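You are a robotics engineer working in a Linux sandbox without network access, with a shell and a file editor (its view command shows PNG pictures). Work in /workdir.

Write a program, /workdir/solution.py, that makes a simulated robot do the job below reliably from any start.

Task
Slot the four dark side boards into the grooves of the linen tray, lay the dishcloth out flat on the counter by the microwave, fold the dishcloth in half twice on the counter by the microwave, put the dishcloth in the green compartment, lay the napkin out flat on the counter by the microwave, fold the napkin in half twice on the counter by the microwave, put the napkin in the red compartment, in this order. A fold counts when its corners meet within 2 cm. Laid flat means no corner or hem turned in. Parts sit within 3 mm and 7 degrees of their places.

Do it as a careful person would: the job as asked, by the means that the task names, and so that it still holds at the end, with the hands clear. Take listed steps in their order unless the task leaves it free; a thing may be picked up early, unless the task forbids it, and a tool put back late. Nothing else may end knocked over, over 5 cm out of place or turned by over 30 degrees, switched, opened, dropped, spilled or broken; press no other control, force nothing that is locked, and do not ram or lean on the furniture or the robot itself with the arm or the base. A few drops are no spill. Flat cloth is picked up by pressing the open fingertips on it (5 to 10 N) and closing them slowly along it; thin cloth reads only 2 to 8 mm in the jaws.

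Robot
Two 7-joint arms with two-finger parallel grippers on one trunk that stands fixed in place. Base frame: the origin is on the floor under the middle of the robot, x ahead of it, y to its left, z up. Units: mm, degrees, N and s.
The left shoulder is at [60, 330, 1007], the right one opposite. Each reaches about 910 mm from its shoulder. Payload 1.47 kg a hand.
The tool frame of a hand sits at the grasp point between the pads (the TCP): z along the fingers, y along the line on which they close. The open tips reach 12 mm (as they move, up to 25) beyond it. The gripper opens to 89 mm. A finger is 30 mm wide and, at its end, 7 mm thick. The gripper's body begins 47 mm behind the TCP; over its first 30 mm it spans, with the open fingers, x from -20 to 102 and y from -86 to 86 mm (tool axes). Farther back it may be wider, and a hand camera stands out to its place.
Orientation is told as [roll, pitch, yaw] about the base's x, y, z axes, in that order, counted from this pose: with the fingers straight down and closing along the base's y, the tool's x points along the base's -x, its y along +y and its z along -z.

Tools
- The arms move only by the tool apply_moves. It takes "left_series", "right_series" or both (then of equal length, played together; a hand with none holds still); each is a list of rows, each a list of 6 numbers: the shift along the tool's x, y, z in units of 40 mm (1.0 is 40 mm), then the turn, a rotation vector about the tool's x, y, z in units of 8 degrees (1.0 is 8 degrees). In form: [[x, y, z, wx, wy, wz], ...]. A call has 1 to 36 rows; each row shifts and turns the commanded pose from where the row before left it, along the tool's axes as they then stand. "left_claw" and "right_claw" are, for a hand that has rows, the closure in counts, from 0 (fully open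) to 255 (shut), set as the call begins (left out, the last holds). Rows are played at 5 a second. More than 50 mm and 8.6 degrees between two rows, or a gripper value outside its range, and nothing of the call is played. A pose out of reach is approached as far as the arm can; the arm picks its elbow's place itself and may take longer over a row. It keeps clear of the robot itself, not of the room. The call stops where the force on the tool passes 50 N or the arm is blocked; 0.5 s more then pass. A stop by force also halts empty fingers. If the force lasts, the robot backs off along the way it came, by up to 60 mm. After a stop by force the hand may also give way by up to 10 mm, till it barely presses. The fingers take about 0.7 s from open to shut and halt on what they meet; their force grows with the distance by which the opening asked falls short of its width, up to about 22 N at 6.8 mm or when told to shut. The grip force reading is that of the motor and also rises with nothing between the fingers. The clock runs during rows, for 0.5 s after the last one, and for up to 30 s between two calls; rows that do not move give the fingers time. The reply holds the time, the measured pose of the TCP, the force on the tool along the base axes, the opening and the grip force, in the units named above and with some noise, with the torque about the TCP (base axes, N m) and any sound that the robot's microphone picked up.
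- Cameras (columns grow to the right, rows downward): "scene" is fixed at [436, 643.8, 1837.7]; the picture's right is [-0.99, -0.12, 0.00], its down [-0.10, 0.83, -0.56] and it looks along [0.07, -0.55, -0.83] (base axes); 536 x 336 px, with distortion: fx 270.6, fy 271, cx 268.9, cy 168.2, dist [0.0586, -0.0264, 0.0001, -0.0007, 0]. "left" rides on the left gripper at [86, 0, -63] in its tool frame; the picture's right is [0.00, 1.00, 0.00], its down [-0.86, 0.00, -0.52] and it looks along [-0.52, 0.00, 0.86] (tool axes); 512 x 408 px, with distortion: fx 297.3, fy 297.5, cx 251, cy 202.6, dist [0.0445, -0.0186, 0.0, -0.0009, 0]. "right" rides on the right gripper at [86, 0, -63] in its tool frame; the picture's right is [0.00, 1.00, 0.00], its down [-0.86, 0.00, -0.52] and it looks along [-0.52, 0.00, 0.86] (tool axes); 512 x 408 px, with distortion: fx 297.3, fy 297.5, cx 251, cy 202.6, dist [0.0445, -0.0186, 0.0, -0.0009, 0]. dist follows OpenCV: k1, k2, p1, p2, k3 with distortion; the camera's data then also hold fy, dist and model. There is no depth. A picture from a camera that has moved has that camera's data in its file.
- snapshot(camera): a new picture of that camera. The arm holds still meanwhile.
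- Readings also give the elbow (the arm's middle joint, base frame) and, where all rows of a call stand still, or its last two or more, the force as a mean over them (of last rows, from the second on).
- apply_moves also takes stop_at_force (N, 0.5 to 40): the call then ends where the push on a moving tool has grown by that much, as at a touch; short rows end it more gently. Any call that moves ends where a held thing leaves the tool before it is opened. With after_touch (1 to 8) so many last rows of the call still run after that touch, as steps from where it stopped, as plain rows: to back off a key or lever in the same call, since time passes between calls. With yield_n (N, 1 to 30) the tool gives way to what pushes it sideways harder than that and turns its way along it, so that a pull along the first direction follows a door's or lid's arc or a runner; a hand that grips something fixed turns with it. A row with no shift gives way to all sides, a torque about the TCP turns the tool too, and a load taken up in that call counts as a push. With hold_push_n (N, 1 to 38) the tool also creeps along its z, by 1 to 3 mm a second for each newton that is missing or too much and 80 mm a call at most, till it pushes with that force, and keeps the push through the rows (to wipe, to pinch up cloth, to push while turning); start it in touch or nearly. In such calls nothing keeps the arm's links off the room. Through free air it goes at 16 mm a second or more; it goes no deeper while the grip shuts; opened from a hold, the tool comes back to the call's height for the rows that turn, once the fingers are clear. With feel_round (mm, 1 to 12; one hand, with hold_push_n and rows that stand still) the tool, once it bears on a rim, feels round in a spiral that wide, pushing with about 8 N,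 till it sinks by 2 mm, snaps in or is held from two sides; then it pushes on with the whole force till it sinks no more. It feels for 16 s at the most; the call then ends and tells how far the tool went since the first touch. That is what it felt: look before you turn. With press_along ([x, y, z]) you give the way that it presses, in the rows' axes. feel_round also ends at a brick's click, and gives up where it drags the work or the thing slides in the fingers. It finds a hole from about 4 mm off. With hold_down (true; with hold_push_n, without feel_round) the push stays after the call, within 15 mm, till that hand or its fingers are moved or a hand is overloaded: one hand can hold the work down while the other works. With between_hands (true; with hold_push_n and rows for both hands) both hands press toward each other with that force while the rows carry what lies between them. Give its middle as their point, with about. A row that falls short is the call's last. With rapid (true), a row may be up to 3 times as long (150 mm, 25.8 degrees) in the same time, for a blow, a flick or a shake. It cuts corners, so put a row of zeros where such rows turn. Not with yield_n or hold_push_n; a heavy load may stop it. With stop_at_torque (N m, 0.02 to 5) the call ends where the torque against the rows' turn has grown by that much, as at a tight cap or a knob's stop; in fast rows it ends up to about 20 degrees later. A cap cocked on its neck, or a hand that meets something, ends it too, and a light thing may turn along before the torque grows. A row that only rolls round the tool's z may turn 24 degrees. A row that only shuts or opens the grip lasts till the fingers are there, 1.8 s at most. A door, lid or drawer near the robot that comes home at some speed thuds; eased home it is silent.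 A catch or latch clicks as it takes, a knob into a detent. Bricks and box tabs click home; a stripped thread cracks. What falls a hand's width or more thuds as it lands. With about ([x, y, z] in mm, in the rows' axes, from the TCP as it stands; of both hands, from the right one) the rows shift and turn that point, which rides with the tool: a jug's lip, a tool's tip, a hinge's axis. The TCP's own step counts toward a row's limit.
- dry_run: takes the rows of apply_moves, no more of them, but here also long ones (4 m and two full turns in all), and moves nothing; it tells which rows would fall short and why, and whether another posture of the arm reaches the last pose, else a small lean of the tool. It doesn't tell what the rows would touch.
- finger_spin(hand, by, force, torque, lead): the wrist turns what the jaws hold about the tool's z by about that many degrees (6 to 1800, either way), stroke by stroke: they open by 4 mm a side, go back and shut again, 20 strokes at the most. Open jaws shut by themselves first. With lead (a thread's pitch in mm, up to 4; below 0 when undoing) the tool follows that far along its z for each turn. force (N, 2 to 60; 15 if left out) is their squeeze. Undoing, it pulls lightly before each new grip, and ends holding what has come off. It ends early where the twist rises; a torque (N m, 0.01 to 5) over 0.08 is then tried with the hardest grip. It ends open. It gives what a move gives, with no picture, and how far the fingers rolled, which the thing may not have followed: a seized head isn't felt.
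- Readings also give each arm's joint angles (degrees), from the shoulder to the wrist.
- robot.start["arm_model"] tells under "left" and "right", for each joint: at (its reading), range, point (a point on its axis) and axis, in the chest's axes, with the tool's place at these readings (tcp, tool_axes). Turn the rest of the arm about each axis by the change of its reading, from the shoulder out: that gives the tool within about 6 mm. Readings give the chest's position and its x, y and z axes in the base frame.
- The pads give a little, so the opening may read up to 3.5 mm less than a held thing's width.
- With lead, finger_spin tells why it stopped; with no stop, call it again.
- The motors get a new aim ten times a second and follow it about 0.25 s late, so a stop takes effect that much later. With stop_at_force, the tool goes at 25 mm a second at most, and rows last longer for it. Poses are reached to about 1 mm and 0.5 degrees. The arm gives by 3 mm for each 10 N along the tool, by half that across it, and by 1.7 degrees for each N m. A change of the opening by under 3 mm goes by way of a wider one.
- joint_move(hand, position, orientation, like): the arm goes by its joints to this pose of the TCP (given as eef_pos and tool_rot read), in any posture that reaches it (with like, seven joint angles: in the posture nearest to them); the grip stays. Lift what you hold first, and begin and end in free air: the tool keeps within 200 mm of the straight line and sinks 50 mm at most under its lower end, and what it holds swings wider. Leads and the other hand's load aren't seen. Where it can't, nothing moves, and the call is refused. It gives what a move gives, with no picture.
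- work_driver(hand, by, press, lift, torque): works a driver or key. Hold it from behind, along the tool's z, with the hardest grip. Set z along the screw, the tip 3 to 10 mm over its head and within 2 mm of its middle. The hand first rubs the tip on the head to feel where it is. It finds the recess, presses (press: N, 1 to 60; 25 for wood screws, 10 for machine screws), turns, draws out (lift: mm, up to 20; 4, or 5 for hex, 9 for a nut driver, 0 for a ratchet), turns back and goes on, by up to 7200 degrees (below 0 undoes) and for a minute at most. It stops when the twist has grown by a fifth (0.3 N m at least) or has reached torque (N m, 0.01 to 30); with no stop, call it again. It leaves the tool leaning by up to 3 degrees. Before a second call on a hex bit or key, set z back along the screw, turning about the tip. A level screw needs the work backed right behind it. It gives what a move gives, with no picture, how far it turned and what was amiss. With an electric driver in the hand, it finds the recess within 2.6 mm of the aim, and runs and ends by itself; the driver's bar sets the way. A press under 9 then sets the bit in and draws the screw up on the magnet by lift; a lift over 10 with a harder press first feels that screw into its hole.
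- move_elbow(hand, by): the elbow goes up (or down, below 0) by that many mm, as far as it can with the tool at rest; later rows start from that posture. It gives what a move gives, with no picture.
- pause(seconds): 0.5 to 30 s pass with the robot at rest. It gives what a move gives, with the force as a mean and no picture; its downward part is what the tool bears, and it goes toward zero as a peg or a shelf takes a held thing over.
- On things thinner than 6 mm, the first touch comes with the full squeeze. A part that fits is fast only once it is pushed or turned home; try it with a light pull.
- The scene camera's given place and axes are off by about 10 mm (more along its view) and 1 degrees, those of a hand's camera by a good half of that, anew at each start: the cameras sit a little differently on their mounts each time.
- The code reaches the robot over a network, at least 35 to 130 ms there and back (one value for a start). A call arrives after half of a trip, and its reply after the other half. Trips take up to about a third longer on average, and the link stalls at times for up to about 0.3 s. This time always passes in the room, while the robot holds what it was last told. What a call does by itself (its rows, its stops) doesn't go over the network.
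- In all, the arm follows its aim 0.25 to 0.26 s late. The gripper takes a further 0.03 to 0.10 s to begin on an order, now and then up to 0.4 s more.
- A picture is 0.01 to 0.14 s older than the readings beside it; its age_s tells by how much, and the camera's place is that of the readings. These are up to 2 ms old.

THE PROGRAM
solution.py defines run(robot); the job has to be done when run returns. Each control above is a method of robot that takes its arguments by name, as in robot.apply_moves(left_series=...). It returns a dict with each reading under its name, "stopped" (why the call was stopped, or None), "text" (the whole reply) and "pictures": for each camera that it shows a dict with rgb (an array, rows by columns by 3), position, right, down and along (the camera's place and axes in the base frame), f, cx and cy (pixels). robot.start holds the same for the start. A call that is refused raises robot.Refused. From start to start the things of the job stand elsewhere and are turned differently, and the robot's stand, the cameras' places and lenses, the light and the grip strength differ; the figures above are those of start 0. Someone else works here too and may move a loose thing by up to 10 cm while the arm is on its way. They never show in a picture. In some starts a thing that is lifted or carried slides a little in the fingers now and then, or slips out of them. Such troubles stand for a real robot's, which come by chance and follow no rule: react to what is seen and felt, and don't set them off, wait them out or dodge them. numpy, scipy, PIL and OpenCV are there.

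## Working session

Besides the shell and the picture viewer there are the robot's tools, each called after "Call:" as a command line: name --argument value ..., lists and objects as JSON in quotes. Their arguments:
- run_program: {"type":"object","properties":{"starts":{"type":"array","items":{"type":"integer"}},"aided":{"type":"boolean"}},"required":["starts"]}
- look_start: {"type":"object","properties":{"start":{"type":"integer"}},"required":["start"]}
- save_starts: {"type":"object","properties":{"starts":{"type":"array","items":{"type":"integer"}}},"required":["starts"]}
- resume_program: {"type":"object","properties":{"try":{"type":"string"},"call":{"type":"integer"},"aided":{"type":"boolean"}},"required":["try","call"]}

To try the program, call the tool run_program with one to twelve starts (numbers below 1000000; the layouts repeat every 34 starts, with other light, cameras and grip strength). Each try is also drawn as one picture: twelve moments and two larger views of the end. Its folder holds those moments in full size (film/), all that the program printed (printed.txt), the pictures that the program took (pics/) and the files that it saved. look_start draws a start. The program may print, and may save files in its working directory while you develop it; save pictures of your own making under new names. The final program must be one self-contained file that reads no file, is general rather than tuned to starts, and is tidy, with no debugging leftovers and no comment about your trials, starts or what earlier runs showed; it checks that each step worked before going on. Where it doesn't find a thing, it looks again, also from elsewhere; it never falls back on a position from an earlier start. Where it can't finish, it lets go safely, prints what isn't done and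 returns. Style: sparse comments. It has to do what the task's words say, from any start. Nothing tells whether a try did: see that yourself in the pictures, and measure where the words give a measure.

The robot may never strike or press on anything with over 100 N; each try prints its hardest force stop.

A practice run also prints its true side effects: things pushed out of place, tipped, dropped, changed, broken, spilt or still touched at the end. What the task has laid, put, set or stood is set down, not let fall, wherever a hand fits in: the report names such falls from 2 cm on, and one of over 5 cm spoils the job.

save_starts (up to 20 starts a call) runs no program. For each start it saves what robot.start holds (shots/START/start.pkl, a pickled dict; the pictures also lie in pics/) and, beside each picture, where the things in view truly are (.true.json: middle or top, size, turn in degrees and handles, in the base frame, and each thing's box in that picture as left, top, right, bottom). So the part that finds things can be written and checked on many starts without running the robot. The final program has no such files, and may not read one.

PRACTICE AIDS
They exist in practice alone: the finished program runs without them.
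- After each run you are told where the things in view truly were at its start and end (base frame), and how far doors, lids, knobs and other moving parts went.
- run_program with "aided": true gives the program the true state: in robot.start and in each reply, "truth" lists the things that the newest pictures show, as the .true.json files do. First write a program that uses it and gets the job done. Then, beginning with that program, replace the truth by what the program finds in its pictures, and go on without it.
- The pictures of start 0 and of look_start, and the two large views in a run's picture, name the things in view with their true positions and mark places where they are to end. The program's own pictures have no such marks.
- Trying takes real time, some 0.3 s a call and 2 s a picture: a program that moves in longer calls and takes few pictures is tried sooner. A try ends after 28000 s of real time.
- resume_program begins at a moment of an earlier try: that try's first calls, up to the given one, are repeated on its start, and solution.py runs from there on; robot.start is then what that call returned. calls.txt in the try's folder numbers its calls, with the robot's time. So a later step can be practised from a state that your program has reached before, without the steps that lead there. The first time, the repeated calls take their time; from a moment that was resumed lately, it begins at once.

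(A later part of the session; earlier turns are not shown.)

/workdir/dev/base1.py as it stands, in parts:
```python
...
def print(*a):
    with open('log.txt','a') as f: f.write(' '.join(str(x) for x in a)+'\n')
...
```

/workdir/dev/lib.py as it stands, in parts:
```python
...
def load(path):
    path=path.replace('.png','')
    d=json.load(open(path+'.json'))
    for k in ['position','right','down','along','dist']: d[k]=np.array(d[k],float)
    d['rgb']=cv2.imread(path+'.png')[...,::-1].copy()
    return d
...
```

```bash
cd /workdir && cat parts/b_tray.py parts/c_boardsee.py parts/d_clothsee.py parts/e_counter.py
```

```text
def sharp_edge(view, points, normals, reach):
    """Slide pixels along their normals to where the colour is halfway between its two sides."""
    offsets = np.linspace(-reach, reach, 21)
    taps = (points[:, None] + offsets[:, None] * normals[:, None]).astype(np.float32)
    profile = cv2.remap(view.rgb.astype(np.float32), taps, None, cv2.INTER_LINEAR)
    inner, outer = profile[:, :2].mean(1, keepdims=True), profile[:, -2:].mean(1, keepdims=True)
    share = ((profile - inner) * (outer - inner)).sum(2) / (((outer - inner) ** 2).sum(2) + 1e-6)
    beyond = np.clip(2 * share - 0.5, 0, 1).sum(1)
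    return points + normals * ((len(offsets) / 2 - beyond) * (offsets[1] - offsets[0]))[:, None]


def disc_outlines(view):
    """Outlines of the round green and red marks that lie on light wood."""
    red, blue = view.tints()
    wood = (red > 0.05) & (red < 0.55) & (blue < -0.18)
    found = {"green": [], "red": []}
    for colour, level in (("green", -0.12 - red), ("red", red - 0.66), ("red", red - 0.42)):
        fine = cv2.resize(level, None, fx=3, fy=3, interpolation=cv2.INTER_LINEAR) > 0
        for contour in cv2.findContours(fine.astype(np.uint8), cv2.RETR_LIST, cv2.CHAIN_APPROX_NONE)[0]:
            if len(contour) < 40:
                continue
            outline = (contour[:, 0] - 1) / 3.0
            centre, size, angle = cv2.fitEllipse(outline.astype(np.float32))
            if not min(size) > max(3, 0.3 * max(size)):
                continue
            frame = np.array([heading(angle), heading(angle + 90)])
            roundness = np.abs(np.linalg.norm(2 * (outline - centre) @ frame.T / size, axis=1) - 1).max()
            spokes = heading(np.arange(0, 360, 10)).T * size / 2 @ frame
            ring = np.rint(centre + spokes * (1.05 + 7 / min(size))).astype(int)
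            inside = (ring >= 0).all() and (ring < red.shape[::-1]).all()
            if roundness < 0.02 + 3 / min(size) and inside and wood[ring[:, 1], ring[:, 0]].mean() > 0.7:
                normals = spokes / np.linalg.norm(spokes, axis=1, keepdims=True)
                found[colour].append(sharp_edge(view, centre + spokes, normals, min(4, min(size) / 3)))
    return found


def locate_marks(view):
    """Rough places of the two marks from one picture, by their known size and spacing."""
    found = disc_outlines(view)
    for outlines in itertools.product(found["green"], found["red"]):
        rims = [view.on_level(outline, view.origin[2] - 1) - view.origin[:2] for outline in outlines]
        circles = [cv2.minEnclosingCircle((1000 * rim).astype(np.float32)) for rim in rims]
        centres = np.array([centre for centre, _ in circles]) / 1000
        drop = DISC_GAP / np.linalg.norm(centres[1] - centres[0])
        if all(abs(radius / 1000 * drop / DISC_RADIUS - 1) < 0.25 for _, radius in circles):
            return view.origin + drop * np.c_[centres, [-1, -1]]
    return None


class Frame:
    """A level frame."""

    def __init__(self, x, y, z, yaw):
        self.xy, self.z, self.yaw = np.array([x, y]), z, yaw

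    def place(self, x, y):
        return self.xy + x * heading(self.yaw) + y * heading(self.yaw + 90)


class Tray(Frame):
    """The tray's frame: midway between the marks, y toward the red one, z on its floor."""

    @classmethod
    def from_marks(cls, marks):
        return cls(*marks.mean(0), bearing(marks[1] - marks[0]) - 90)

    def mark(self, colour):
        return self.place(0, DISC_GAP / 2 * (1 if colour == "red" else -1))

    def sightings(self, view, within=45):
        """The marks that the picture shows about where they are expected."""
        seen = {}
        for colour, outlines in disc_outlines(view).items():
            for outline in outlines:
                rim = view.on_level(outline, self.z)
                radius = np.linalg.norm(rim - rim.mean(0), axis=1).mean()
                if np.linalg.norm(rim.mean(0) - self.mark(colour)) < within and abs(radius - DISC_RADIUS) < 8:
                    seen[colour] = (view.picture, colour, outline)
        return list(seen.values())


def fit_tray(sightings, tray, mount, free_mount):
    """Fit the tray, and with free_mount the camera's mount and the tray's height, to the marks' outlines."""
    def unpack(v):
        return Tray(v[0], v[1], v[5] if free_mount else tray.z, v[2]), (v[6:] if free_mount else mount)

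    def misfit(v):
        guess, seat = unpack(v)
        errors = [seat * [0.1, 0.1, 0.1, 1, 1, 1]]
        for picture, colour, outline in sightings:
            rim = View(picture, seat).on_level(outline, guess.z)
            errors.append(np.linalg.norm(rim - guess.mark(colour), axis=1) - v[3 + (colour == "red")])
        return np.concatenate(errors)

    first = [*tray.xy, tray.yaw, DISC_RADIUS, DISC_RADIUS] + ([tray.z, *mount] if free_mount else [])
    fit = least_squares(misfit, first)
    return (*unpack(fit.x), np.sqrt(np.mean(fit.fun[6:] ** 2)))


def level_grid(centre, yaw, along, across):
    """Level places, rows running along the heading yaw and columns to its left."""
    return centre + along[:, None, None] * heading(yaw) + across[None, :, None] * heading(yaw + 90)


def dark_wood(view):
    red, blue = view.tints()
    return (red > 0.25) & (red < 0.85) & (red + 0.55 * blue > 0.12) & (blue < -0.08)


def standing_boards(views, centre, z):
    """Top edges of boards: narrow brown stripes that all the views put at the same place at height z."""
    span = np.arange(-260.0, 260.0)
    tops = [(view, view.rgb[..., 0] * dark_wood(view).astype(np.float32)) for view in views]
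    shade = np.min([view.sample(top, level_grid(centre, 0, span, span), z) for view, top in tops], axis=0)
    hits = []
    for yaw in np.arange(-90, 90, 1.0):
        taps = (level_grid(-span[0], yaw, span, span)[..., ::-1]).astype(np.float32)
        turned = cv2.blur(cv2.remap(shade, taps, None, cv2.INTER_LINEAR), (3, 1))
        flank = np.maximum(np.roll(turned, 6, 1), np.roll(turned, -6, 1))
        score = cv2.blur(np.clip((turned - flank) / (0.4 * turned + 12), 0, 1), (5, int(BOARD_LENGTH) - 1))
        peaks = np.argwhere((score > 0.45) & (score == cv2.dilate(score, np.ones((61, 15)))))
        hits += [(score[i, j], centre + span[i] * heading(yaw) + span[j] * heading(yaw + 90), yaw) for i, j in peaks]
    boards = []
    for score, middle, yaw in sorted(hits, key=lambda hit: -hit[0]):
        if all(abs((middle - other) @ heading(turn + 90)) > 10 or np.linalg.norm(middle - other) > 120
               for other, turn in boards):
            boards.append((middle, yaw))
            log("  board", float(score), middle, yaw)  #D
    return boards


def board_close_up(view, middle, yaw, z):
    """Refine a top edge's middle from the half that lies under the camera; None if it isn't there."""
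    across, light = np.arange(-12, 12.1, 0.25), np.log(view.rgb.astype(np.float32) + 20)
    half = int(BOARD_THICK / 2 / 0.25)
    stations, offsets = np.array([35.0, 53.0, 71.0]), []
    brown = dark_wood(view).astype(np.float32)
    for station in stations:
        grid = level_grid(middle, yaw, station + np.arange(-9, 9, 0.5), across)
        slope = ndimage.gaussian_filter1d(view.sample(light, grid, z).mean(0), 1.5, axis=0, order=1)
        edge = np.sqrt(np.linalg.norm(slope, axis=1))
        share = ndimage.uniform_filter1d(view.sample(brown, grid, z).mean(0), 2 * half - 6)
        offsets.append(across[np.argmax(np.roll(edge, half) * np.roll(edge, -half) * share * (np.abs(across) < 9))])
    middle = middle + np.median(offsets) * heading(yaw + 90)
    spine = view.sample(brown, level_grid(middle, yaw, np.arange(30.0, 65.0), np.zeros(1)), z)
    if np.diff(np.sort(offsets)).min() > 1 or spine.mean() < 0.8:
        return None
    along = np.arange(-30, 25, 0.25)
    strip = view.sample(light, level_grid(middle, yaw, BOARD_LENGTH / 2 + along, np.arange(-1.5, 1.6, 0.5)), z)
    strip = ndimage.gaussian_filter1d(strip.mean(1), 1.5, axis=0)
    tint = strip[:, [0, 2]] - strip[:, [1]]
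    beyond = np.linalg.norm(tint - np.median(tint[:40], axis=0), axis=1) > 0.13
    change = np.argmax(ndimage.binary_opening(beyond, np.ones(4)))
    if change < 20:
        return None
    edge = np.linalg.norm(np.gradient(strip, axis=0), axis=1)
    return middle + along[change - 8 + np.argmax(edge[change - 8:change + 3])] * heading(yaw)


def disc(radius):
    return cv2.getStructuringElement(cv2.MORPH_ELLIPSE, (2 * radius + 1, 2 * radius + 1))


def cross(a, b):
    return a[..., 0] * b[..., 1] - a[..., 1] * b[..., 0]


def bounding_corner(points, out, aside):
    """Where the outermost hems meet at the corner that lies toward out and aside."""
    near = points[np.linalg.norm(points - points[np.argmax(points @ (out + aside / 2))], axis=1) < 22]
    return (near @ out).max() * out + (near @ aside).max() * aside


class Corner:
    """A point of a cloth's outline, with the hems that leave it and how much it looks like a true corner."""

    def __init__(self, outline, index):
        self.index = index
        lines, self.runs = [], []
        for way in (1, -1):
            hem = outline[(index + way * np.arange(5, 400)) % len(outline)]
            middle = hem[:22].mean(0)
            along = np.linalg.svd(hem[:22] - middle)[2][0]
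            along *= np.sign(along @ (middle - outline[index]))
            stray = np.abs(cross(along, hem - middle)) - 0.1 * np.arange(len(hem))
            lines.append((middle, along))
            self.runs.append(5 + np.argmax(stray > 1.5))
        (a, self.ahead), (b, self.behind) = lines
        self.angle = (bearing(self.behind) - bearing(self.ahead)) % 360
        self.inward = heading(bearing(self.ahead) + self.angle / 2)
        slant = cross(self.ahead, self.behind)
        self.xy = a + self.ahead * cross(b - a, self.behind) / slant if slant > 0.5 else outline[index]
        self.blunt = np.linalg.norm(outline - self.xy, axis=1).min()
        self.score = (np.exp(-((self.angle - 88) / 22) ** 2 - (self.blunt / 5) ** 2)
                      * np.sqrt(np.prod(np.minimum(self.runs, 70)) / 70 ** 2))

    def hems(self):
        """The ways of its two hems, counter-clockwise along the outline first."""
        return [heading(bearing(self.inward) + turn) for turn in (-45, 45)]


class Outline:
    """A cloth's silhouette on the counter, counter-clockwise in steps of about a millimetre."""

    def __init__(self, points, whole):
        self.points, self.whole = points, whole
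        self.polygon = points.astype(np.float32)
        moments = cv2.moments(self.polygon)
        self.area = moments["m00"]
        self.centre = np.array([moments["m10"], moments["m01"]]) / self.area
        ahead, behind = np.roll(points, -16, 0) - points, np.roll(points, 16, 0) - points
        angle = (bearing(behind.T) - bearing(ahead.T)) % 360
        tips = np.flatnonzero((angle < 150) & (angle == ndimage.minimum_filter1d(angle, 25, mode="wrap")))
        self.corners = sorted((Corner(points, i) for i in tips), key=lambda corner: -corner.score)

    def hem(self, first, second):
        """How much the outline from one corner to the next looks like one whole side of the cloth."""
        count = (second.index - first.index) % len(self.points)
        steps = np.diff(np.roll(self.points, -first.index, 0)[5:max(count - 5, 40):12], axis=0)
        kink = np.abs(nearest(np.diff(bearing(steps.T)), 0)).max()
        return np.exp(-((count - CLOTH_SIDE + 14) / 30) ** 2 - (kink / 60) ** 4)

    def corner_at(self, xy, out, aside):
        """The corner that was laid at xy with its hems square to out and aside; None if it doesn't show."""
        corner = min(self.corners, key=lambda corner: np.linalg.norm(self.points[corner.index] - xy))
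        near = self.points[np.linalg.norm(self.points - self.points[corner.index], axis=1) < 22]
        if np.linalg.norm(self.points[corner.index] - xy) > 30:
            return None
        corner.xy, corner.inward = bounding_corner(near, out, aside), -unit(out + aside)
        return corner

    def frame(self):
        """The corners of the smallest rectangle around it, counter-clockwise."""
        box = cv2.boxPoints(cv2.minAreaRect(self.polygon)).astype(float)
        return box[np.argsort(bearing((box - self.centre).T))]

    def tips(self, body=(1, 0)):
        """The outermost point toward each corner of its frame, beginning with the side opposite body."""
        box = self.frame()
        box = np.roll(box, -np.argmin((box + np.roll(box, -1, 0)) @ body), 0)
        ways = [unit(box[i] - box[i - 1]) + unit(box[i] - box[i - 3]) for i in range(4)]
        return np.array([self.points[np.argmax(self.points @ way)] for way in ways])

    def end(self, body):
        """The left and the right corner of the side opposite body."""
        tips = self.tips(body)
        way = unit(tips[2] + tips[3] - tips[0] - tips[1])
        return [bounding_corner(self.points, -way, heading(bearing(way) + turn)) for turn in (90, -90)]

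    def flat(self):
        """Whether it is a full square, with no corner cut off and no hem drawn in."""
        tips = self.tips()
        sides = np.linalg.norm(tips - np.roll(tips, 1, 0), axis=1)
        diagonals = np.linalg.norm(tips[:2] - tips[2:], axis=1) / np.sqrt(2)
        blunt = max(-self.depth(corner) for corner in self.end((1, 0)) + self.end((-1, 0)))
        dent = max(cv2.pointPolygonTest(tips.astype(np.float32), tuple(point), True) for point in self.points)
        if self.area > 60000: log("  flat?", sides.round(), diagonals.round(), "dent", dent, "blunt", blunt)  #D
        return min(sides) > CLOTH_SIDE - 42 and min(diagonals) > CLOTH_SIDE - 28 and dent < 17 and blunt < 9

    def folded(self, times):
        """Whether it is the rectangle that so many folds leave."""
        sides = np.sort(cv2.minAreaRect(self.polygon)[1])
        if times: log("  folded?", sides.round(), self.area / sides.prod())  #D
        wanted = CLOTH_SIDE / np.array([(1, 1), (2, 1), (2, 2)][times])
        return np.abs(sides - wanted).max() < 25 and self.area > 0.85 * sides.prod()

    def nearest(self, xy):
        return self.points[np.argmin(np.linalg.norm(self.points - xy, axis=1))]

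    def depth(self, xy):
        return cv2.pointPolygonTest(self.polygon, (float(xy[0]), float(xy[1])), True)


def cloth_dye(view, colour):
    """Positive where the picture has the cloth's colour."""
    red, blue = view.tints()
    dye = np.minimum(-0.2 - red, -0.08 - blue) if colour == "green" else np.minimum(red - 0.5, blue + 0.25)
    dye[view.rgb.max(2) < 30] = -1
    return dye


def cloth_outlines(view, colour, grid, z):
    """Patches of the cloth's colour with its white stripes filled in, the largest first."""
    mask = (view.sample(cloth_dye(view, colour), grid, z, -1) > 0).astype(np.uint8)
    mask = cv2.morphologyEx(cv2.morphologyEx(mask, cv2.MORPH_OPEN, disc(1)), cv2.MORPH_CLOSE, disc(9))
    outlines = []
    for contour in cv2.findContours(mask, cv2.RETR_EXTERNAL, cv2.CHAIN_APPROX_NONE)[0]:
        if cv2.contourArea(contour) < 2000:
            continue
        points = ndimage.gaussian_filter1d(grid[contour[:, 0, 1], contour[:, 0, 0]], 1, axis=0, mode="wrap")
        if cross(points, np.roll(points, -1, 0)).sum() < 0:
            points = points[::-1]
        walked = np.r_[0, np.cumsum(np.linalg.norm(np.diff(points, axis=0), axis=1))]
        points = np.array([np.interp(np.arange(walked[-1]), walked, axis) for axis in points.T]).T
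        pixels = view.project(np.c_[points, np.full(len(points), z)])
        outlines.append(Outline(points, (pixels > 3).all() and (pixels < np.array(view.rgb.shape[1::-1]) - 4).all()))
    return sorted(outlines, key=lambda outline: -outline.area)


def counter_edge(view, z, origin, yaw, depths, stations):
    """A point and the inward bearing of the straight edge where the light counter begins, going toward yaw."""
    light = np.log(view.rgb.astype(np.float32).mean(2) + 10)
    cloth = np.maximum(cloth_dye(view, "green"), cloth_dye(view, "red")) > 0
    light[cv2.dilate(cv2.erode(cloth.astype(np.uint8), disc(1)), disc(6)) > 0] = np.nan
    edges = []
    for turn in yaw + np.arange(-15.0, 15.1):
        strip = view.sample(light, level_grid(origin, turn, depths, stations), z, np.nan)
        step = np.nan_to_num(np.tanh(2 * (strip[4:] - strip[:-4]))).mean(1)
        edges.append((step.max(), origin + depths[step.argmax() + 2] * heading(turn), turn))
    strength, point, turn = max(edges, key=lambda edge: edge[0])
    log("  edge", float(strength), point, turn)  #D
    return (point, turn) if strength > 0.2 else None
```

```bash
cd /workdir && cat parts/f_survey.py parts/g_boards.py; cat dev/dbg.py dev/t_e14.py dev/t_cloth.py dev/t_all.py dev/mk.sh dev/res.sh dev/sum.sh dev/lg.sh dev/ed.py
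```

```text
class Workplace:
    """The arms, and what has been measured of the tray and the counter."""

    def __init__(self, robot):
        self.arms = Arms(robot)
        self.tray = None
        self.counter = None
        self.table = None

    def rest_pose(self, hand):
        shoulder = self.arms.shoulder[hand]
        return pose(shoulder[:2] + [400, 30 * SIDE[hand]], shoulder[2] + 170, 180 * SIDE[hand])

    def survey(self):
        """Find the tray, and calibrate each hand's camera on its marks."""
        arms = self.arms
        for camera in ("scene", "left", "right"):
            marks = locate_marks(View(arms.robot.start["pictures"][camera]))
            if marks is not None:
                self.tray = Tray.from_marks(marks)
        arms.move({hand: self.rest_pose(hand) for hand in HANDS})
        if self.tray is None:
            self.tray = Tray.from_marks(self.search_tray("right"))
        self.calibrate("left")
        arms.move({"left": self.rest_pose("left")})
        self.calibrate("right")
        self.counter = self.tray.z - TRAY_FLOOR

    def search_tray(self, hand):
        arms = self.arms
        for x, y in itertools.product((450, 520), (180, 300, 60)):
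            place = arms.shoulder[hand] + [x, -y * SIDE[hand], 260]
            arms.move({hand: arms.reaching(hand, pose(place, place[2], 180 * SIDE[hand], (20, 0)))})
            marks = locate_marks(arms.look(hand))
            if marks is not None:
                return marks
        raise Failure("the linen tray was not found")

    def calibrate(self, hand):
        arms = self.arms
        stations = [(400, 180, 30, 0.0, -0.2), (330, 100, 15, 0.0, 0.05), (330, 150, 10, 0.3, -0.2),
                    (200, 180, 25, 0.0, -0.05), (320, 200, 0, -0.3, -0.25), (330, 255, 15, 0.0, 0.05)]
        for _ in range(3):
            sightings = []
            for distance, yaw, lean, right, down in stations:
                middle = np.r_[self.tray.xy, self.tray.z]
                lean = lean * arms.outward(hand, middle)
                arms.move({hand: arms.viewpoint(hand, middle, distance, yaw * SIDE[hand], lean, right, down)}, rest=1)
                sightings += self.tray.sightings(arms.look(hand))
            if len(sightings) >= 8:
                tray, mount, misfit = fit_tray(sightings, self.tray, np.zeros(6), True)
                log("calib", hand, len(sightings), tray.xy, tray.z, tray.yaw, mount, misfit)  #D
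                if misfit < 0.5:
                    self.tray, arms.mount[hand] = tray, mount
                    return
            self.tray = Tray.from_marks(self.search_tray(hand))
        raise Failure("the %s camera could not be calibrated" % hand)

    def relocate_tray(self, hand):
        arms, tray = self.arms, self.tray
        for shift in (0, 0, 40, -40):
            target = np.r_[tray.place(0, shift), tray.z]
            above = arms.viewpoint(hand, target, 260, 180 * SIDE[hand] + tray.yaw, 20 * heading(tray.yaw))
            arms.move({hand: above}, step=45, turn=14, rest=1)
            sightings = tray.sightings(arms.look(hand))
            if len(sightings) == 2:
                self.tray = fit_tray(sightings, tray, arms.mount[hand], False)[0]
                log("tray", self.tray.xy, self.tray.yaw)  #D
                return
            tray = Tray.from_marks(self.search_tray(hand))
            tray.z = self.tray.z
        raise Failure("the linen tray was lost")

    def overlook(self, xy):
        """A picture of the counter around xy, with the right hand out of the way."""
        above = self.arms.viewpoint("left", np.r_[xy, self.counter], 470, 180, (22, 0))
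        self.arms.move({"left": above, "right": self.rest_pose("right")}, grip=OPEN, rest=1)
        return self.arms.look("left")

    def find_table(self):
        """The frame of the free counter: on its front edge, midway between the tray and its left edge."""
        tray = self.tray
        for x, y in ((80, 420), (0, 500), (-40, 350)):
            view = self.overlook(tray.place(x, y))
            front = counter_edge(view, self.counter, tray.place(0, y), tray.yaw,
                                 np.arange(-300.0, -20), np.arange(-150.0, 150, 2))
            side = front and counter_edge(view, self.counter, front[0], front[1] - 90,
                                          np.arange(y - 800.0, y - 500), np.arange(60.0, 260, 2))
            if side:
                left = heading(front[1] + 90)
                width = (side[0] - tray.xy) @ left - TRAY_HALF[1]
                self.table = Frame(*(side[0] - (width / 2 + 9) * left), self.counter, front[1])
                return
        raise Failure("the counter's edges were not found")

    def tray_offset(self, view):
        """How far the marks in this picture lie from where they are expected; None if unseen."""
        gaps = []
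        for _, colour, outline in self.tray.sightings(view):
            rim = view.on_level(outline, self.tray.z) - self.tray.mark(colour)
            gaps.append(np.linalg.lstsq(np.c_[2 * rim, np.ones(len(rim))], (rim ** 2).sum(1), rcond=None)[0][:2])
        return np.mean(gaps, axis=0) if gaps else None


class Joiner:
    """Moves the side boards from the rack into the tray's grooves with the right hand."""

    HAND = "right"
    LEAN, DIP, CARRY = 20.0, 2.5, 72.0
    GRASP = np.array([6.0, 4.0])

    def __init__(self, place):
        self.place, self.arms = place, place.arms
        self.top = place.counter + BOARD_TOP
        self.depth = TRAY_FLOOR + BOARD_HEIGHT - BOARD_TOP
        self.grasp = self.GRASP.copy()
        self.waiting = []

    def holding(self, middle, yaw, rise=0.0, dip=0.0):
        """The hand's pose with the held board's top edge at middle, raised, and dipped at its near end."""
        ahead = self.grasp[0] - np.radians(dip) * (BOARD_HEIGHT + self.grasp[1])
        return pose(middle + ahead * heading(yaw), self.top + self.grasp[1] + rise, yaw - 180,
                    (self.LEAN + dip) * heading(yaw))

    def has_board(self):
        return 2 < self.arms.width(self.HAND) < 8

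    def find_boards(self):
        arms, tray = self.arms, self.place.tray
        for spot in ((0, -290), (90, -330), (0, -420), (140, -150)):
            centre, views = tray.place(*spot), []
            for lean in (-10, 10):
                above = arms.viewpoint(self.HAND, np.r_[centre, self.top], 310, -180, (25, lean))
                arms.move({self.HAND: above}, grip=OPEN, rest=1)
                views.append(arms.look(self.HAND))
            boards = [(middle, yaw) for middle, yaw in standing_boards(views, centre, self.top)
                      if min(np.linalg.norm(middle - tray.place(x, y)) for x, y, _ in GROOVES) > 15]
            if boards:
                return sorted(boards, key=lambda board: np.linalg.norm(board[0] - tray.xy))
        raise Failure("no side board was found")

    def fetch(self):
        arms, hand = self.arms, self.HAND
        self.grasp = self.GRASP.copy()
        for _ in range(5):
            self.waiting = self.waiting or self.find_boards()
            middle, yaw = self.waiting.pop(0)
            ahead = middle + 15 * heading(yaw)
            arms.move({hand: [self.holding(ahead, yaw, self.CARRY), self.holding(ahead, yaw, 36)]},
                      step=[80, 30], grip=22, rest=1)
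            rough = middle  #D
            middle = board_close_up(arms.look(hand), middle, yaw, self.top)
            log("closeup", None if middle is None else middle - rough)  #D
            if middle is not None:
                path = [self.holding(middle, yaw, 29), self.holding(middle, yaw)]
                if not arms.move({hand: path}, step=5, stop_at_force=5):
                    arms.grip([hand], 0)
                    if self.has_board():
                        now = arms.measured(hand)
                        self.grasp = np.array([(now[:2] - middle) @ heading(yaw), now[2] - self.top])
                        arms.move({hand: [shifted(arms.aim[hand], z=z) for z in (16, self.CARRY)]}, step=[6, 30])
                        if self.has_board():
                            return
                    arms.grip([hand], 22)
            arms.move({hand: shifted(arms.aim[hand], z=60)}, step=30)
            self.waiting = []
        raise Failure("a side board could not be picked up")

    def line_up(self, groove):
        """Measure the groove and the held board in one picture, with the board's end clear of the tray."""
        arms, hand = self.arms, self.HAND
        for _ in range(3):
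            tray = self.place.tray
            middle, yaw = tray.place(*groove[:2]), tray.yaw + groove[2]
            beyond = tray.place(groove[0] + 30, groove[1])
            arms.move({hand: self.holding(beyond, yaw, self.CARRY)}, step=45, turn=14, rest=1)
            view = arms.look(hand)
            offset = self.place.tray_offset(view)
            if offset is not None and np.linalg.norm(offset) < 2:
                now = arms.measured(hand)
                held = board_close_up(view, now[:2] - self.grasp[0] * heading(yaw), yaw, now[2] - self.grasp[1])
                log("offset", offset, "grasp", self.grasp, "inhand", None if held is None else np.array([heading(yaw), heading(yaw + 90)]) @ (now[:2] - held))  #D
                if held is not None:
                    self.grasp[0] = (now[:2] - held) @ heading(yaw)
                    offset += np.clip((now[:2] - held) @ heading(yaw + 90), -1, 1) * heading(yaw + 90)
                return middle + offset, yaw
            self.place.relocate_tray(hand)
        raise Failure("the linen tray keeps moving")

    def slot(self, middle, yaw):
        """Dip the near corner into the groove, slide it to the groove's end, and lower the rest."""
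        arms, hand = self.arms, self.HAND
        drop = np.radians(self.DIP) * (BOARD_LENGTH / 2 + self.grasp[0])

        def dipped(along, aside, corner_height):
            return self.holding(middle + along * heading(yaw) + aside * heading(yaw + 90), yaw,
                                self.depth + drop + corner_height, self.DIP)

        for aside in (0, 0.8, -0.8, 1.6, -1.6):
            corner = middle + (3 - BOARD_LENGTH / 2) * heading(yaw) + aside * heading(yaw + 90)
            arms.aim[hand] = arms.measured(hand)
            arms.move({hand: [dipped(3, aside, 6), dipped(3, aside, 2)]}, step=[25, 4])
            arms.settle(hand, dipped(3, aside, 2), np.r_[corner, self.place.tray.z + 2], 0.45)
            arms.aim[hand] = dipped(3, aside, 2 + arms.measured(hand)[2] - dipped(3, aside, 2)[2])
            arms.move({hand: dipped(3, aside, -4.5)}, step=2, stop_at_force=2.5)
            say(arms, hand, "corner %s" % (arms.measured(hand) - dipped(3, 0, 0)).round(1))  #D
            if arms.measured(hand)[2] < dipped(3, aside, -1.4)[2]:
                break
        else:
            return False
        for along in (-1.5, -3):
            arms.move({hand: dipped(along, aside, -4.5)}, step=2)
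            say(arms, hand, "slid %s" % (arms.measured(hand) - dipped(0, 0, 0)).round(1))  #D
            level = self.holding(middle + (along + 1) * heading(yaw) + aside * heading(yaw + 90), yaw)
            arms.move({hand: [dipped(along, aside, -9.3), shifted(level, z=1.5), shifted(level, z=-3)]},
                      step=2, turn=1, stop_at_force=6)
            say(arms, hand, "down %s" % (arms.measured(hand) - level).round(1))  #D
            if arms.measured(hand)[2] < level[2] + 4:
                return True
        return False

    def release_and_press(self, middle, yaw):
        """Let go, and press on the top edge to feel that the board is home."""
        arms, hand = self.arms, self.HAND
        arms.grip([hand], 18)
        over = pose(middle, self.top + 36, yaw - 180, self.LEAN * heading(yaw))
        arms.move({hand: [shifted(arms.aim[hand], z=34), over]}, step=20)
        arms.move({hand: [over, over, shifted(over, z=-16)]}, step=3, grip=0, stop_at_force=4)
        say(arms, hand, "pressed %.1f" % (arms.measured(hand)[2] - self.top))  #D
        arms.move({hand: shifted(over, z=20)})

    def build(self):
        for groove in GROOVES:
            self.fetch()
            middle, yaw = self.line_up(groove)
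            if not self.slot(middle, yaw):
                raise Failure("slot")
            self.release_and_press(middle, yaw)
            self.place.relocate_tray(self.HAND)


import time as _time, pickle as _pickle
_T0=_time.time(); _S={'tiles':[],'calls':0}
def log(*a):
    with open('log.txt','a') as f: f.write(' '.join(str(np.round(x,1).tolist()) if isinstance(x,np.ndarray) else (f'{x:.2f}' if isinstance(x,float) else str(x)) for x in a)+'\n')
def say(a,h,tag=''):
    l=a.reading
    log(tag,h[0],'t',l['clock'],'rt',round(_time.time()-_T0),a.measured(h),'F',l[h+'_force'],'w',l[h+'_grip_width'],l[h+'_gripper_force'],'q',[round(x) for x in l[h+'_joint angles']])
def which(robot):
    p=robot.start['pictures']['scene']['position'][0]
    T={0:436,1:427.6,2:1085.6,4:776.3,6:1123.1,9:685.9,16:1131.3,21:944.0,24:1114.7,26:1128.9,27:476.8,31:317.7}
    return min(T,key=lambda k:abs(T[k]-p))
def run(robot):
    import traceback
    try: trial(robot)
    except Exception: log(traceback.format_exc()[-600:])
def dbg_look(a,cam):
    r=a.robot.snapshot(camera=cam); v=View(r['pictures'][cam],a.mount[cam]); _S['view']=v; _S['truth']=r.get('truth',[]); _S['t']=r.get('clock',a.reading['clock'])
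    return v
def true_cloth(colour):
    for t in _S['truth']:
        if t['name']==('dishcloth' if colour=='green' else 'napkin'): return t
def gaps(t):
    c=np.array(t['own_corners']); d=np.linalg.norm(c[:,None]-c,axis=2)
    if d.max()<90: return 'GAP4 %d'%d.max()
    s=np.sort(d[np.triu_indices(4,1)])
    return 'GAP2 %d %d'%(s[0],s[1]) if s[1]<70 and s[2]>200 else ''
def tile(c,outs,marks=(),grid=None,z=2):
    g=(c.grid if grid is None else grid)[::-1,::-1]; v=_S['view']; im=v.sample(v.rgb,g,c.place.counter+z).copy()
    e0=g[1,0]-g[0,0]; e1=g[0,1]-g[0,0]
    px=lambda p:(int(round((p[:2]-g[0,0])@e1/(e1@e1))),int(round((p[:2]-g[0,0])@e0/(e0@e0))))
    for q in outs:
        for k in q.corners[:5]:
            if k.score>0.03: cv2.line(im,px(k.xy),px(k.xy+20*k.inward),(0,255,255),2); cv2.putText(im,'%d'%(100*k.score),px(k.xy-14*k.inward),0,0.6,(0,0,255),2)
    t=true_cloth(c.colour)
    for k in (t['own_corners'] if t else []): cv2.circle(im,px(np.array(k)),4,(255,255,0),-1)
    for m in marks: cv2.drawMarker(im,px(np.array(m)),(255,0,255),0,14,2)
    _S['tiles'].append(im); _S['px']=px; flush()
def flush(): cv2.imwrite('tile%02d.jpg'%len(_S['tiles']),_S['tiles'][-1][...,::-1])
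def note(c,o):
    t=true_cloth(c.colour); tile(c,[o]); keep(c,'see',o.points)
    log('see#%d'%len(_S['tiles']),'t',_S['t'],round(o.area),*((np.array(t['own_corners']).astype(int).tolist(),t['lies_open'],int(t['top_z']),gaps(t)) if t else ()))
def did(name,worth,details):
    log('  do',name,float(worth),[getattr(d,'xy',np.array(d)).round().tolist() for d in details])
    im=_S['tiles'][-1]
    cv2.putText(im,name+' '+' '.join(str(int(d)) for d in details if np.isscalar(d)),(5,25),0,0.9,(255,0,255),2)
    for d in details:
        if hasattr(d,'xy'): cv2.circle(im,_S['px'](d.xy),14,(255,0,255),2)
    flush()
def mid(c,h,p,gap):
    t=true_cloth(c.colour)
    log('  mid',h[0],p.round(),np.round(gap),[[int(x) for x in k] for k in t['own_corners'] if np.linalg.norm(k[:2]-p)<60] if t else '')
def final(c):
    w=c.place; a=w.arms; T=w.tray
    a.move({'left':a.viewpoint('left',np.r_[T.mark(c.colour),T.z],300,130,(20,-25))},rest=1); a.look('left')
    tile(c,[],grid=level_grid(T.mark(c.colour),T.yaw,np.arange(-150,150,.5),np.arange(-125,125,.5)),z=20); t=true_cloth(c.colour); keep(c,'final')
    if t: log('final#%d'%len(_S['tiles']),'t',_S['t'],(np.array(t['centre'][:2])-T.mark(c.colour)).round(),np.array(t['own_corners']).astype(int).tolist(),t['lies_open'],int(t['top_z']),gaps(t))
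def peek(c,tag):
    if not _S.get('peek'): return
    c.arms.look('left'); t=true_cloth(c.colour); log(' ',tag,t and np.array(t['own_corners']).astype(int).tolist(),[(c.arms.width(h),c.arms.force(h).round().tolist()) for h in HANDS])
def keep(c,kind,extra=None):
    v=_S['view']; _S['kept']=_S.get('kept',0)+1
    _pickle.dump(dict(kind=kind,tile=len(_S['tiles']),colour=c.colour,folds=c.folds,picture=v.picture,mount=c.arms.mount['left'],tray=vars(c.table),truth=true_cloth(c.colour),extra=extra,aim=c.arms.aim),open('k%03d.pkl'%_S['kept'],'wb'))
def judge(c,o):
    t=true_cloth(c.colour); k=np.array(t['own_corners']); d=np.linalg.norm(k[:,None]-k,axis=2); s=np.sort(d[np.triu_indices(4,1)])
    if c.folds or len(c.areas)>=_S.get('most',8): return True
    return t['lies_open']>=0.95 and s[0]>268 and max(o.depth(p) for p in k)<5 and k[:,2].max()<925
def lifted(c,behind):
    t=true_cloth(c.colour); keep(c,'lift',behind); log('  lifted',behind,t and np.array(t['own_corners']).astype(int).tolist(),[c.arms.width(h) for h in HANDS])
def watch(f,tag):
    if not _S.get('watch'): return
    a=f.arms; T=f.place.table
    if tag=='under':
        p=pose((0,0),0,-90,(0,88)); p[:3]=np.r_[T.place(-25,-330),T.z+150]-axes(p)@[86,0,-63]; a.move({'right':p},step=60)
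    v=a.look('right'); _S['w']=_S.get('w',0)+1; im=v.rgb[...,::-1].copy(); cv2.putText(im,tag,(5,45),0,0.8,(255,0,255),2); cv2.imwrite('w%02d.jpg'%_S['w'],im)
    t=true_cloth(_S.get('colour','green')); log('  w',tag,t and np.array(t['own_corners']).astype(int).tolist(),a.width('left'),a.force('left'),a.measured('left').round())
    if tag=='shut' and _S['w']>4: a.move({'right':f.place.rest_pose('right')}); _S['watch']=0
def trial(robot):
    _S['watch']=1; w=resumed(robot); c=Linen(w,'green'); c.first_fold(c.see())
    c.second_fold(c.take_hem(c.see())); c.stow(c.take_hem(c.see())); final(c)
def trial(robot):
    w=Workplace(robot); a=w.arms; w.survey(); w.find_table()
    _pickle.dump((a.mount,vars(w.tray)),open('cal.pkl','wb'))
    for colour in ('green','red'):
        c=Linen(w,colour); c.put_away(); final(c)
def trial(robot):
    w=Workplace(robot); a=w.arms; w.survey()
    _pickle.dump((a.mount,vars(w.tray)),open('cal.pkl','wb'))
    try: Joiner(w).build()
    except Failure as f: log('FAIL boards',f); a.grip(['right'],30); a.move({'right':shifted(a.aim['right'],z=80)})
    say(a,'right','BOARDS'); w.find_table()
    for colour in ('green','red'):
        c=Linen(w,colour); c.put_away(); final(c)
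#!/bin/bash
# mk.sh tailfile
cd /workdir; cat parts/[a-y]_*.py dev/dbg.py > dev/sol.py; cat dev/sol.py "$1" > solution.py; python3 -m py_compile solution.py
#!/bin/bash
# res.sh tail rundir : build with the calibration of that run inlined
cd /workdir; python3 - "$2" > /tmp/cal.py <<'P'
import pickle,sys
m,T=pickle.load(open('runs/'+sys.argv[1]+'/cal.pkl','rb'))
print('''def resumed(robot):
    w=Workplace(robot); w.arms.mount={h:np.array(v) for h,v in %r.items()}; w.tray=Tray(%f,%f,%f,%f); w.counter=w.tray.z-16
    _pickle.dump((w.arms.mount,vars(w.tray)),open('cal.pkl','wb'))
    w.table=Frame(*w.tray.place(-145,415),w.counter,w.tray.yaw)
    return w
_Arms=Arms
class Arms(_Arms):
    def __init__(s,robot):
        robot.start.setdefault('pictures',{})
        for h in HANDS: robot.start['pictures'][h]=robot.snapshot(camera=h)['pictures'][h]
        robot.start.setdefault('arm_model',{h:{'point':[[60,330*SIDE[h],0]]} for h in HANDS})
        _Arms.__init__(s,robot)
'''%({h:v.tolist() for h,v in m.items()},*T['xy'],T['z'],T['yaw']))
P
cat /tmp/cal.py "$1" > /tmp/tail.py; dev/mk.sh /tmp/tail.py
#!/bin/bash
# sum.sh run
for d in /workdir/runs/$1_start*; do echo -n "${d##*start}: "; sed -E -n 's/^(see#[0-9]+|final#[0-9]+).*(GAP.*)/\1 \2/p; s/^(MISHAP.{0,40}|STOP.{0,70}|SHORT.{0,50}|FAIL.*|.*Failure:.*|.*Error.{0,60}).*/[\1]/p' $d/log.txt | sed 's/<run_path>.Failure: //; s/see#/#/' | tr '\n' ';'; echo; done
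#!/bin/bash
# lg.sh start [width]
cat $(ls -d /workdir/runs/*_start$1* | grep -E "_start$1(\$|[^0-9])" | tail -1)/log.txt | sed -E 's/ rt [0-9]+ \[[^]]*\]//; s/ q \[.*//; s/  +/ /g' | cut -c1-${2:-150}
def sub(f,a,b):
    f='/workdir/'+f; s=open(f).read(); assert a in s,(f,a); open(f,'w').write(s.replace(a,b,1))
def between(f,a,b,new):
    f='/workdir/'+f; s=open(f).read(); i=s.index(a); j=s.index(b,i+1) if b else len(s); open(f,'w').write(s[:i]+new+s[j:])
```

```bash
cd /workdir && cat runs/040_start33/log.txt | cut -c1-260; ls runs/040_start33; cat dev/mont.py dev/crop.py; cat runs/040_start33/calls.txt | tail -50 | cut -c1-100
```

```text
see#1 t 76.50 75336 [[661, 506, 929], [669, 239, 911], [394, 223, 911], [393, 507, 911]] 0.97 929 
  ends [[526.5, 505.4], [533.1, 230.4]]
shut l t 99.60 rt 89 [529.2, 486.0, 936.3, 271.7, 0.4, 0.2] F [0.3, 0.8, 7.2] w 2.60 7.30 q [6, 7, -26, 115, 3, 59, 71]
shut r t 99.60 rt 89 [533.0, 241.4, 939.0, -88.8, 0.1, 16.2] F [0.6, 0.9, 7.0] w 2.30 12.90 q [33, 56, 34, 47, -18, 69, -36]
SHORT [460.0, -360.0, 1177.0, -180.0, 0.0, 0.0] r t 117.10 rt 158 [465.1, -351.6, 1172.6, -179.9, 0.1, 0.1] F [-0.3, -0.1, 0.2] w 45.20 0.00 q [10, -11, -12, 94, -2, 96, -1]
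see#2 t 119.50 39578 [[654, 338, 911], [370, 336, 911], [367, 345, 911], [651, 345, 913]] 0.49 924 GAP2 7 9
see#3 t 126.20 39336 [[636, 340, 911], [359, 338, 911], [356, 347, 911], [633, 347, 915]] 0.50 924 GAP2 8 9
see#4 t 132.70 39135 [[630, 341, 911], [356, 338, 911], [353, 347, 911], [627, 348, 916]] 0.49 926 GAP2 9 9
see#5 t 138.90 39366 [[631, 340, 911], [356, 338, 911], [353, 347, 911], [630, 346, 914]] 0.49 924 GAP2 6 9
  hem [359.7, 290.5] 13.85
SHORT [335.0, 100.0, 972.0, -90.0, 0.0, 88.0] r t 147.30 rt 221 [330.3, 89.5, 972.3, -89.9, -0.2, 87.6] F [0.0, 0.8, 0.0] w 89.00 0.10 q [59, -1, -22, 149, 121, 69, -153]
  w under [[631, 340, 911], [356, 338, 911], [353, 347, 911], [630, 346, 914]] 76.10 [-0.1, 0.0, 0.0] [370.0, 288.0, 922.0, 270.0, 38.0, 0.0]
  w raised [[631, 340, 911], [356, 338, 911], [353, 347, 911], [630, 346, 914]] 76.10 [-0.8, 0.3, -0.6] [370.0, 289.0, 949.0, 270.0, 38.0, 0.0]
  w shut [[631, 340, 911], [352, 337, 918], [348, 347, 920], [630, 347, 913]] 2.60 [0.5, 0.2, 4.4] [340.0, 289.0, 937.0, 270.0, 38.0, 0.0]
  w trailed [[371, 370, 930], [494, 356, 977], [498, 367, 985], [372, 377, 921]] 1.90 [-0.1, 0.1, 0.0] [503.0, 309.0, 1005.0, 270.0, 0.0, 0.0]
  mid l [380.0, 377.0] [-19.0, 12.0] [[371, 370, 930], [372, 377, 921]]
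  mid r [358.0, 234.0] [-42.0, -132.0] []
  w laid [[370, 370, 930], [386, 365, 921], [384, 376, 927], [372, 377, 921]] 1.90 [0.7, 1.1, 0.4] [372.0, 321.0, 951.0, 261.0, 37.0, -6.0]
  w left [[371, 370, 930], [385, 366, 917], [381, 374, 918], [372, 377, 921]] 25.80 [0.0, -0.1, 0.5] [375.0, 323.0, 1072.0, 261.0, 37.0, -6.0]
see#7 t 173.50 20319 [[371, 370, 930], [385, 366, 917], [381, 374, 918], [372, 377, 921]] 0.27 931 GAP4 19
see#8 t 179.70 19932 [[337, 368, 923], [357, 365, 917], [353, 373, 919], [342, 375, 917]] 0.27 931 GAP4 21
  hem [359.7, 320.5] 25.70
  w under [[337, 368, 923], [357, 365, 917], [353, 373, 919], [342, 375, 917]] 75.60 [-0.1, 0.1, -0.5] [371.0, 320.0, 912.0, 270.0, 37.0, 0.0]
  w raised [[347, 370, 931], [357, 365, 916], [353, 372, 918], [344, 375, 922]] 75.60 [-0.8, -0.4, -0.1] [371.0, 318.0, 948.0, 270.0, 37.0, 0.0]
  w shut [[345, 372, 933], [354, 366, 922], [350, 374, 926], [343, 375, 923]] 4.80 [1.8, -0.1, 8.1] [341.0, 319.0, 938.0, 270.0, 37.0, 0.0]
final#9 t 215.30 [-9.0, -0.0] [[419, -80, 946], [445, -79, 931], [442, -74, 933], [421, -74, 936]] 0.28 946 GAP4 30
cal.pkl
calls.txt
film
film.png
k001.pkl
k002.pkl
k003.pkl
k004.pkl
k005.pkl
k006.pkl
k007.pkl
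k008.pkl
k009.pkl
log.txt
pics
printed.txt
solution.py
tile01.jpg
tile02.jpg
tile03.jpg
tile04.jpg
tile05.jpg
tile06.jpg
tile07.jpg
tile08.jpg
tile09.jpg
w01.jpg
w02.jpg
w03.jpg
w04.jpg
w05.jpg
w06.jpg
w07.jpg
w08.jpg
w09.jpg
import sys,cv2,numpy as np,glob,os
# mont.py cols scale files...
cols=int(sys.argv[1]); sc=float(sys.argv[2]); fs=sys.argv[3:]
ims=[]
for f in fs:
    a=cv2.imread(f); a=cv2.resize(a,None,fx=sc,fy=sc,interpolation=cv2.INTER_CUBIC if sc>1 else cv2.INTER_AREA)
    cv2.putText(a,os.path.basename(f)[:-4],(4,14),0,0.5,(0,0,0),3);cv2.putText(a,os.path.basename(f)[:-4],(4,14),0,0.5,(0,255,255),1)
    ims.append(a)
H=max(a.shape[0] for a in ims);W=max(a.shape[1] for a in ims)
rows=(len(ims)+cols-1)//cols
m=np.zeros((rows*H,cols*W,3),np.uint8)
for i,a in enumerate(ims): m[i//cols*H:i//cols*H+a.shape[0],i%cols*W:i%cols*W+a.shape[1]]=a
cv2.imwrite('/workdir/dev/v.png',m)
import sys,cv2,numpy as np
# crop.py run cols scale start#tile ...
run=sys.argv[1]; cols=int(sys.argv[2]); sc=float(sys.argv[3]); ims=[]
for k in sys.argv[4:]:
    s,n=k.split('#'); a=cv2.imread(f'/workdir/runs/{run}_start{s}/tile{int(n):02d}.jpg')[190:560,95:465]
    a=cv2.resize(a,None,fx=sc,fy=sc,interpolation=cv2.INTER_CUBIC); cv2.putText(a,k,(2,14),0,0.5,(0,0,0),1); ims.append(a)
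while len(ims)%cols: ims.append(np.zeros_like(ims[0]))
cv2.imwrite('/workdir/dev/v.png',np.vstack([np.hstack(ims[i:i+cols]) for i in range(0,len(ims),cols)]))
83 130.9 s apply_moves
84 132.7 s apply_moves
85 132.7 s snapshot
86 137.2 s apply_moves
87 138.9 s apply_moves
88 138.9 s snapshot
89 141.6 s apply_moves
90 144.9 s apply_moves
91 147.3 s apply_moves
92 147.3 s snapshot
93 149.5 s apply_moves
94 149.6 s snapshot
95 150.8 s apply_moves
96 152.1 s apply_moves
97 153.3 s apply_moves
98 154.1 s apply_moves
99 154.2 s snapshot
100 161.9 s apply_moves
101 163.7 s apply_moves
102 163.8 s snapshot
103 163.8 s snapshot
104 166.7 s apply_moves
105 166.8 s snapshot
106 168.0 s apply_moves
107 170.7 s apply_moves
108 170.7 s snapshot
109 173.5 s apply_moves
110 173.5 s snapshot
111 178.2 s apply_moves
112 179.7 s apply_moves
113 179.8 s snapshot
114 182.2 s apply_moves
115 184.6 s apply_moves
116 187.1 s apply_moves
117 187.2 s snapshot
118 189.4 s apply_moves
119 189.4 s snapshot
120 190.2 s apply_moves
121 191.5 s apply_moves
122 192.7 s apply_moves
123 193.6 s apply_moves
124 193.7 s snapshot
125 196.2 s apply_moves
126 198.7 s apply_moves
127 207.3 s apply_moves
128 209.2 s apply_moves
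129 210.4 s apply_moves
130 213.0 s apply_moves
131 215.3 s apply_moves
132 215.4 s snapshot
```

```bash
cd /workdir && python3 dev/mont.py 4 0.75 runs/040_start33/w0[1-9].jpg runs/040_start33/tile0[2679].jpg 2>&1 | tail -2; python3 -c "
import json;d=json.load(open('shots/0/pics/000_scene.true.json'));print(json.dumps(d)[:2500])"
```

```text
{"time_s": 0.0, "things": [{"name": "side board", "centre": [509.0, -393.0, 942.0], "size": [180.0, 6.0, 54.0], "yaw": -4.0, "tilt": 0, "foot_top_z": [915.0, 969.0], "box": [262, 86, 300, 99]}, {"name": "side board", "centre": [506.0, -427.0, 942.0], "size": [180.0, 6.0, 54.0], "yaw": -4.0, "tilt": 0, "foot_top_z": [915.0, 969.0], "box": [264, 81, 301, 94]}, {"name": "side board", "centre": [504.0, -461.0, 942.0], "size": [180.0, 6.0, 54.0], "yaw": -4.0, "tilt": 0, "foot_top_z": [915.0, 969.0], "box": [266, 77, 302, 86]}, {"name": "side board", "centre": [501.0, -495.0, 942.0], "size": [180.0, 6.0, 54.0], "yaw": -4.0, "tilt": 0, "foot_top_z": [915.0, 969.0], "box": [267, 72, 303, 84]}, {"name": "dishcloth", "centre": [631.0, 150.0, 929.0], "corners": [[650.0, 252.0, 913.0], [591.0, 243.0, 929.0], [532.0, 113.0, 931.0], [687.0, 70.0, 911.0]], "top_z": 985.0, "own_corners": [[591.0, 243.0, 929.0], [699.0, 179.0, 911.0], [693.0, 146.0, 920.0], [516.0, 171.0, 911.0]], "lies_open": 0.26, "box": [216, 169, 263, 214]}, {"name": "counter by the microwave", "top": [630.0, 250.0, 910.0], "size": [500.0, 540.0], "yaw": -90.0}, {"name": "green compartment", "top": [502.0, -242.0, 926.0], "size": [186.0, 184.0], "yaw": -90.0}, {"name": "napkin", "centre": [775.0, 393.0, 933.0], "corners": [[838.0, 426.0, 914.0], [783.0, 490.0, 911.0], [712.0, 366.0, 920.0], [751.0, 288.0, 913.0]], "top_z": 988.0, "own_corners": [[786.0, 369.0, 911.0], [751.0,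 288.0, 913.0], [796.0, 324.0, 911.0], [776.0, 477.0, 911.0]], "lies_open": 0.2, "box": [154, 220, 199, 277]}, {"name": "red compartment", "top": [502.0, -48.0, 926.0], "size": [186.0, 184.0], "yaw": -90.0}, {"name": "linen tray", "centre": [505.0, -145.0, 933.0], "size": [406.0, 204.0, 46.0], "yaw": -90.0, "tilt": 0, "foot_top_z": [910.0, 956.0], "box": [245, 101, 301, 177]}, {"name": "slotted rack", "centre": [505.0, -444.0, 918.0], "size": [124.0, 196.0, 16.0], "yaw": -94.0, "tilt": 0, "foot_top_z": [910.0, 926.0], "box": [261, 84, 303, 102]}]}
```

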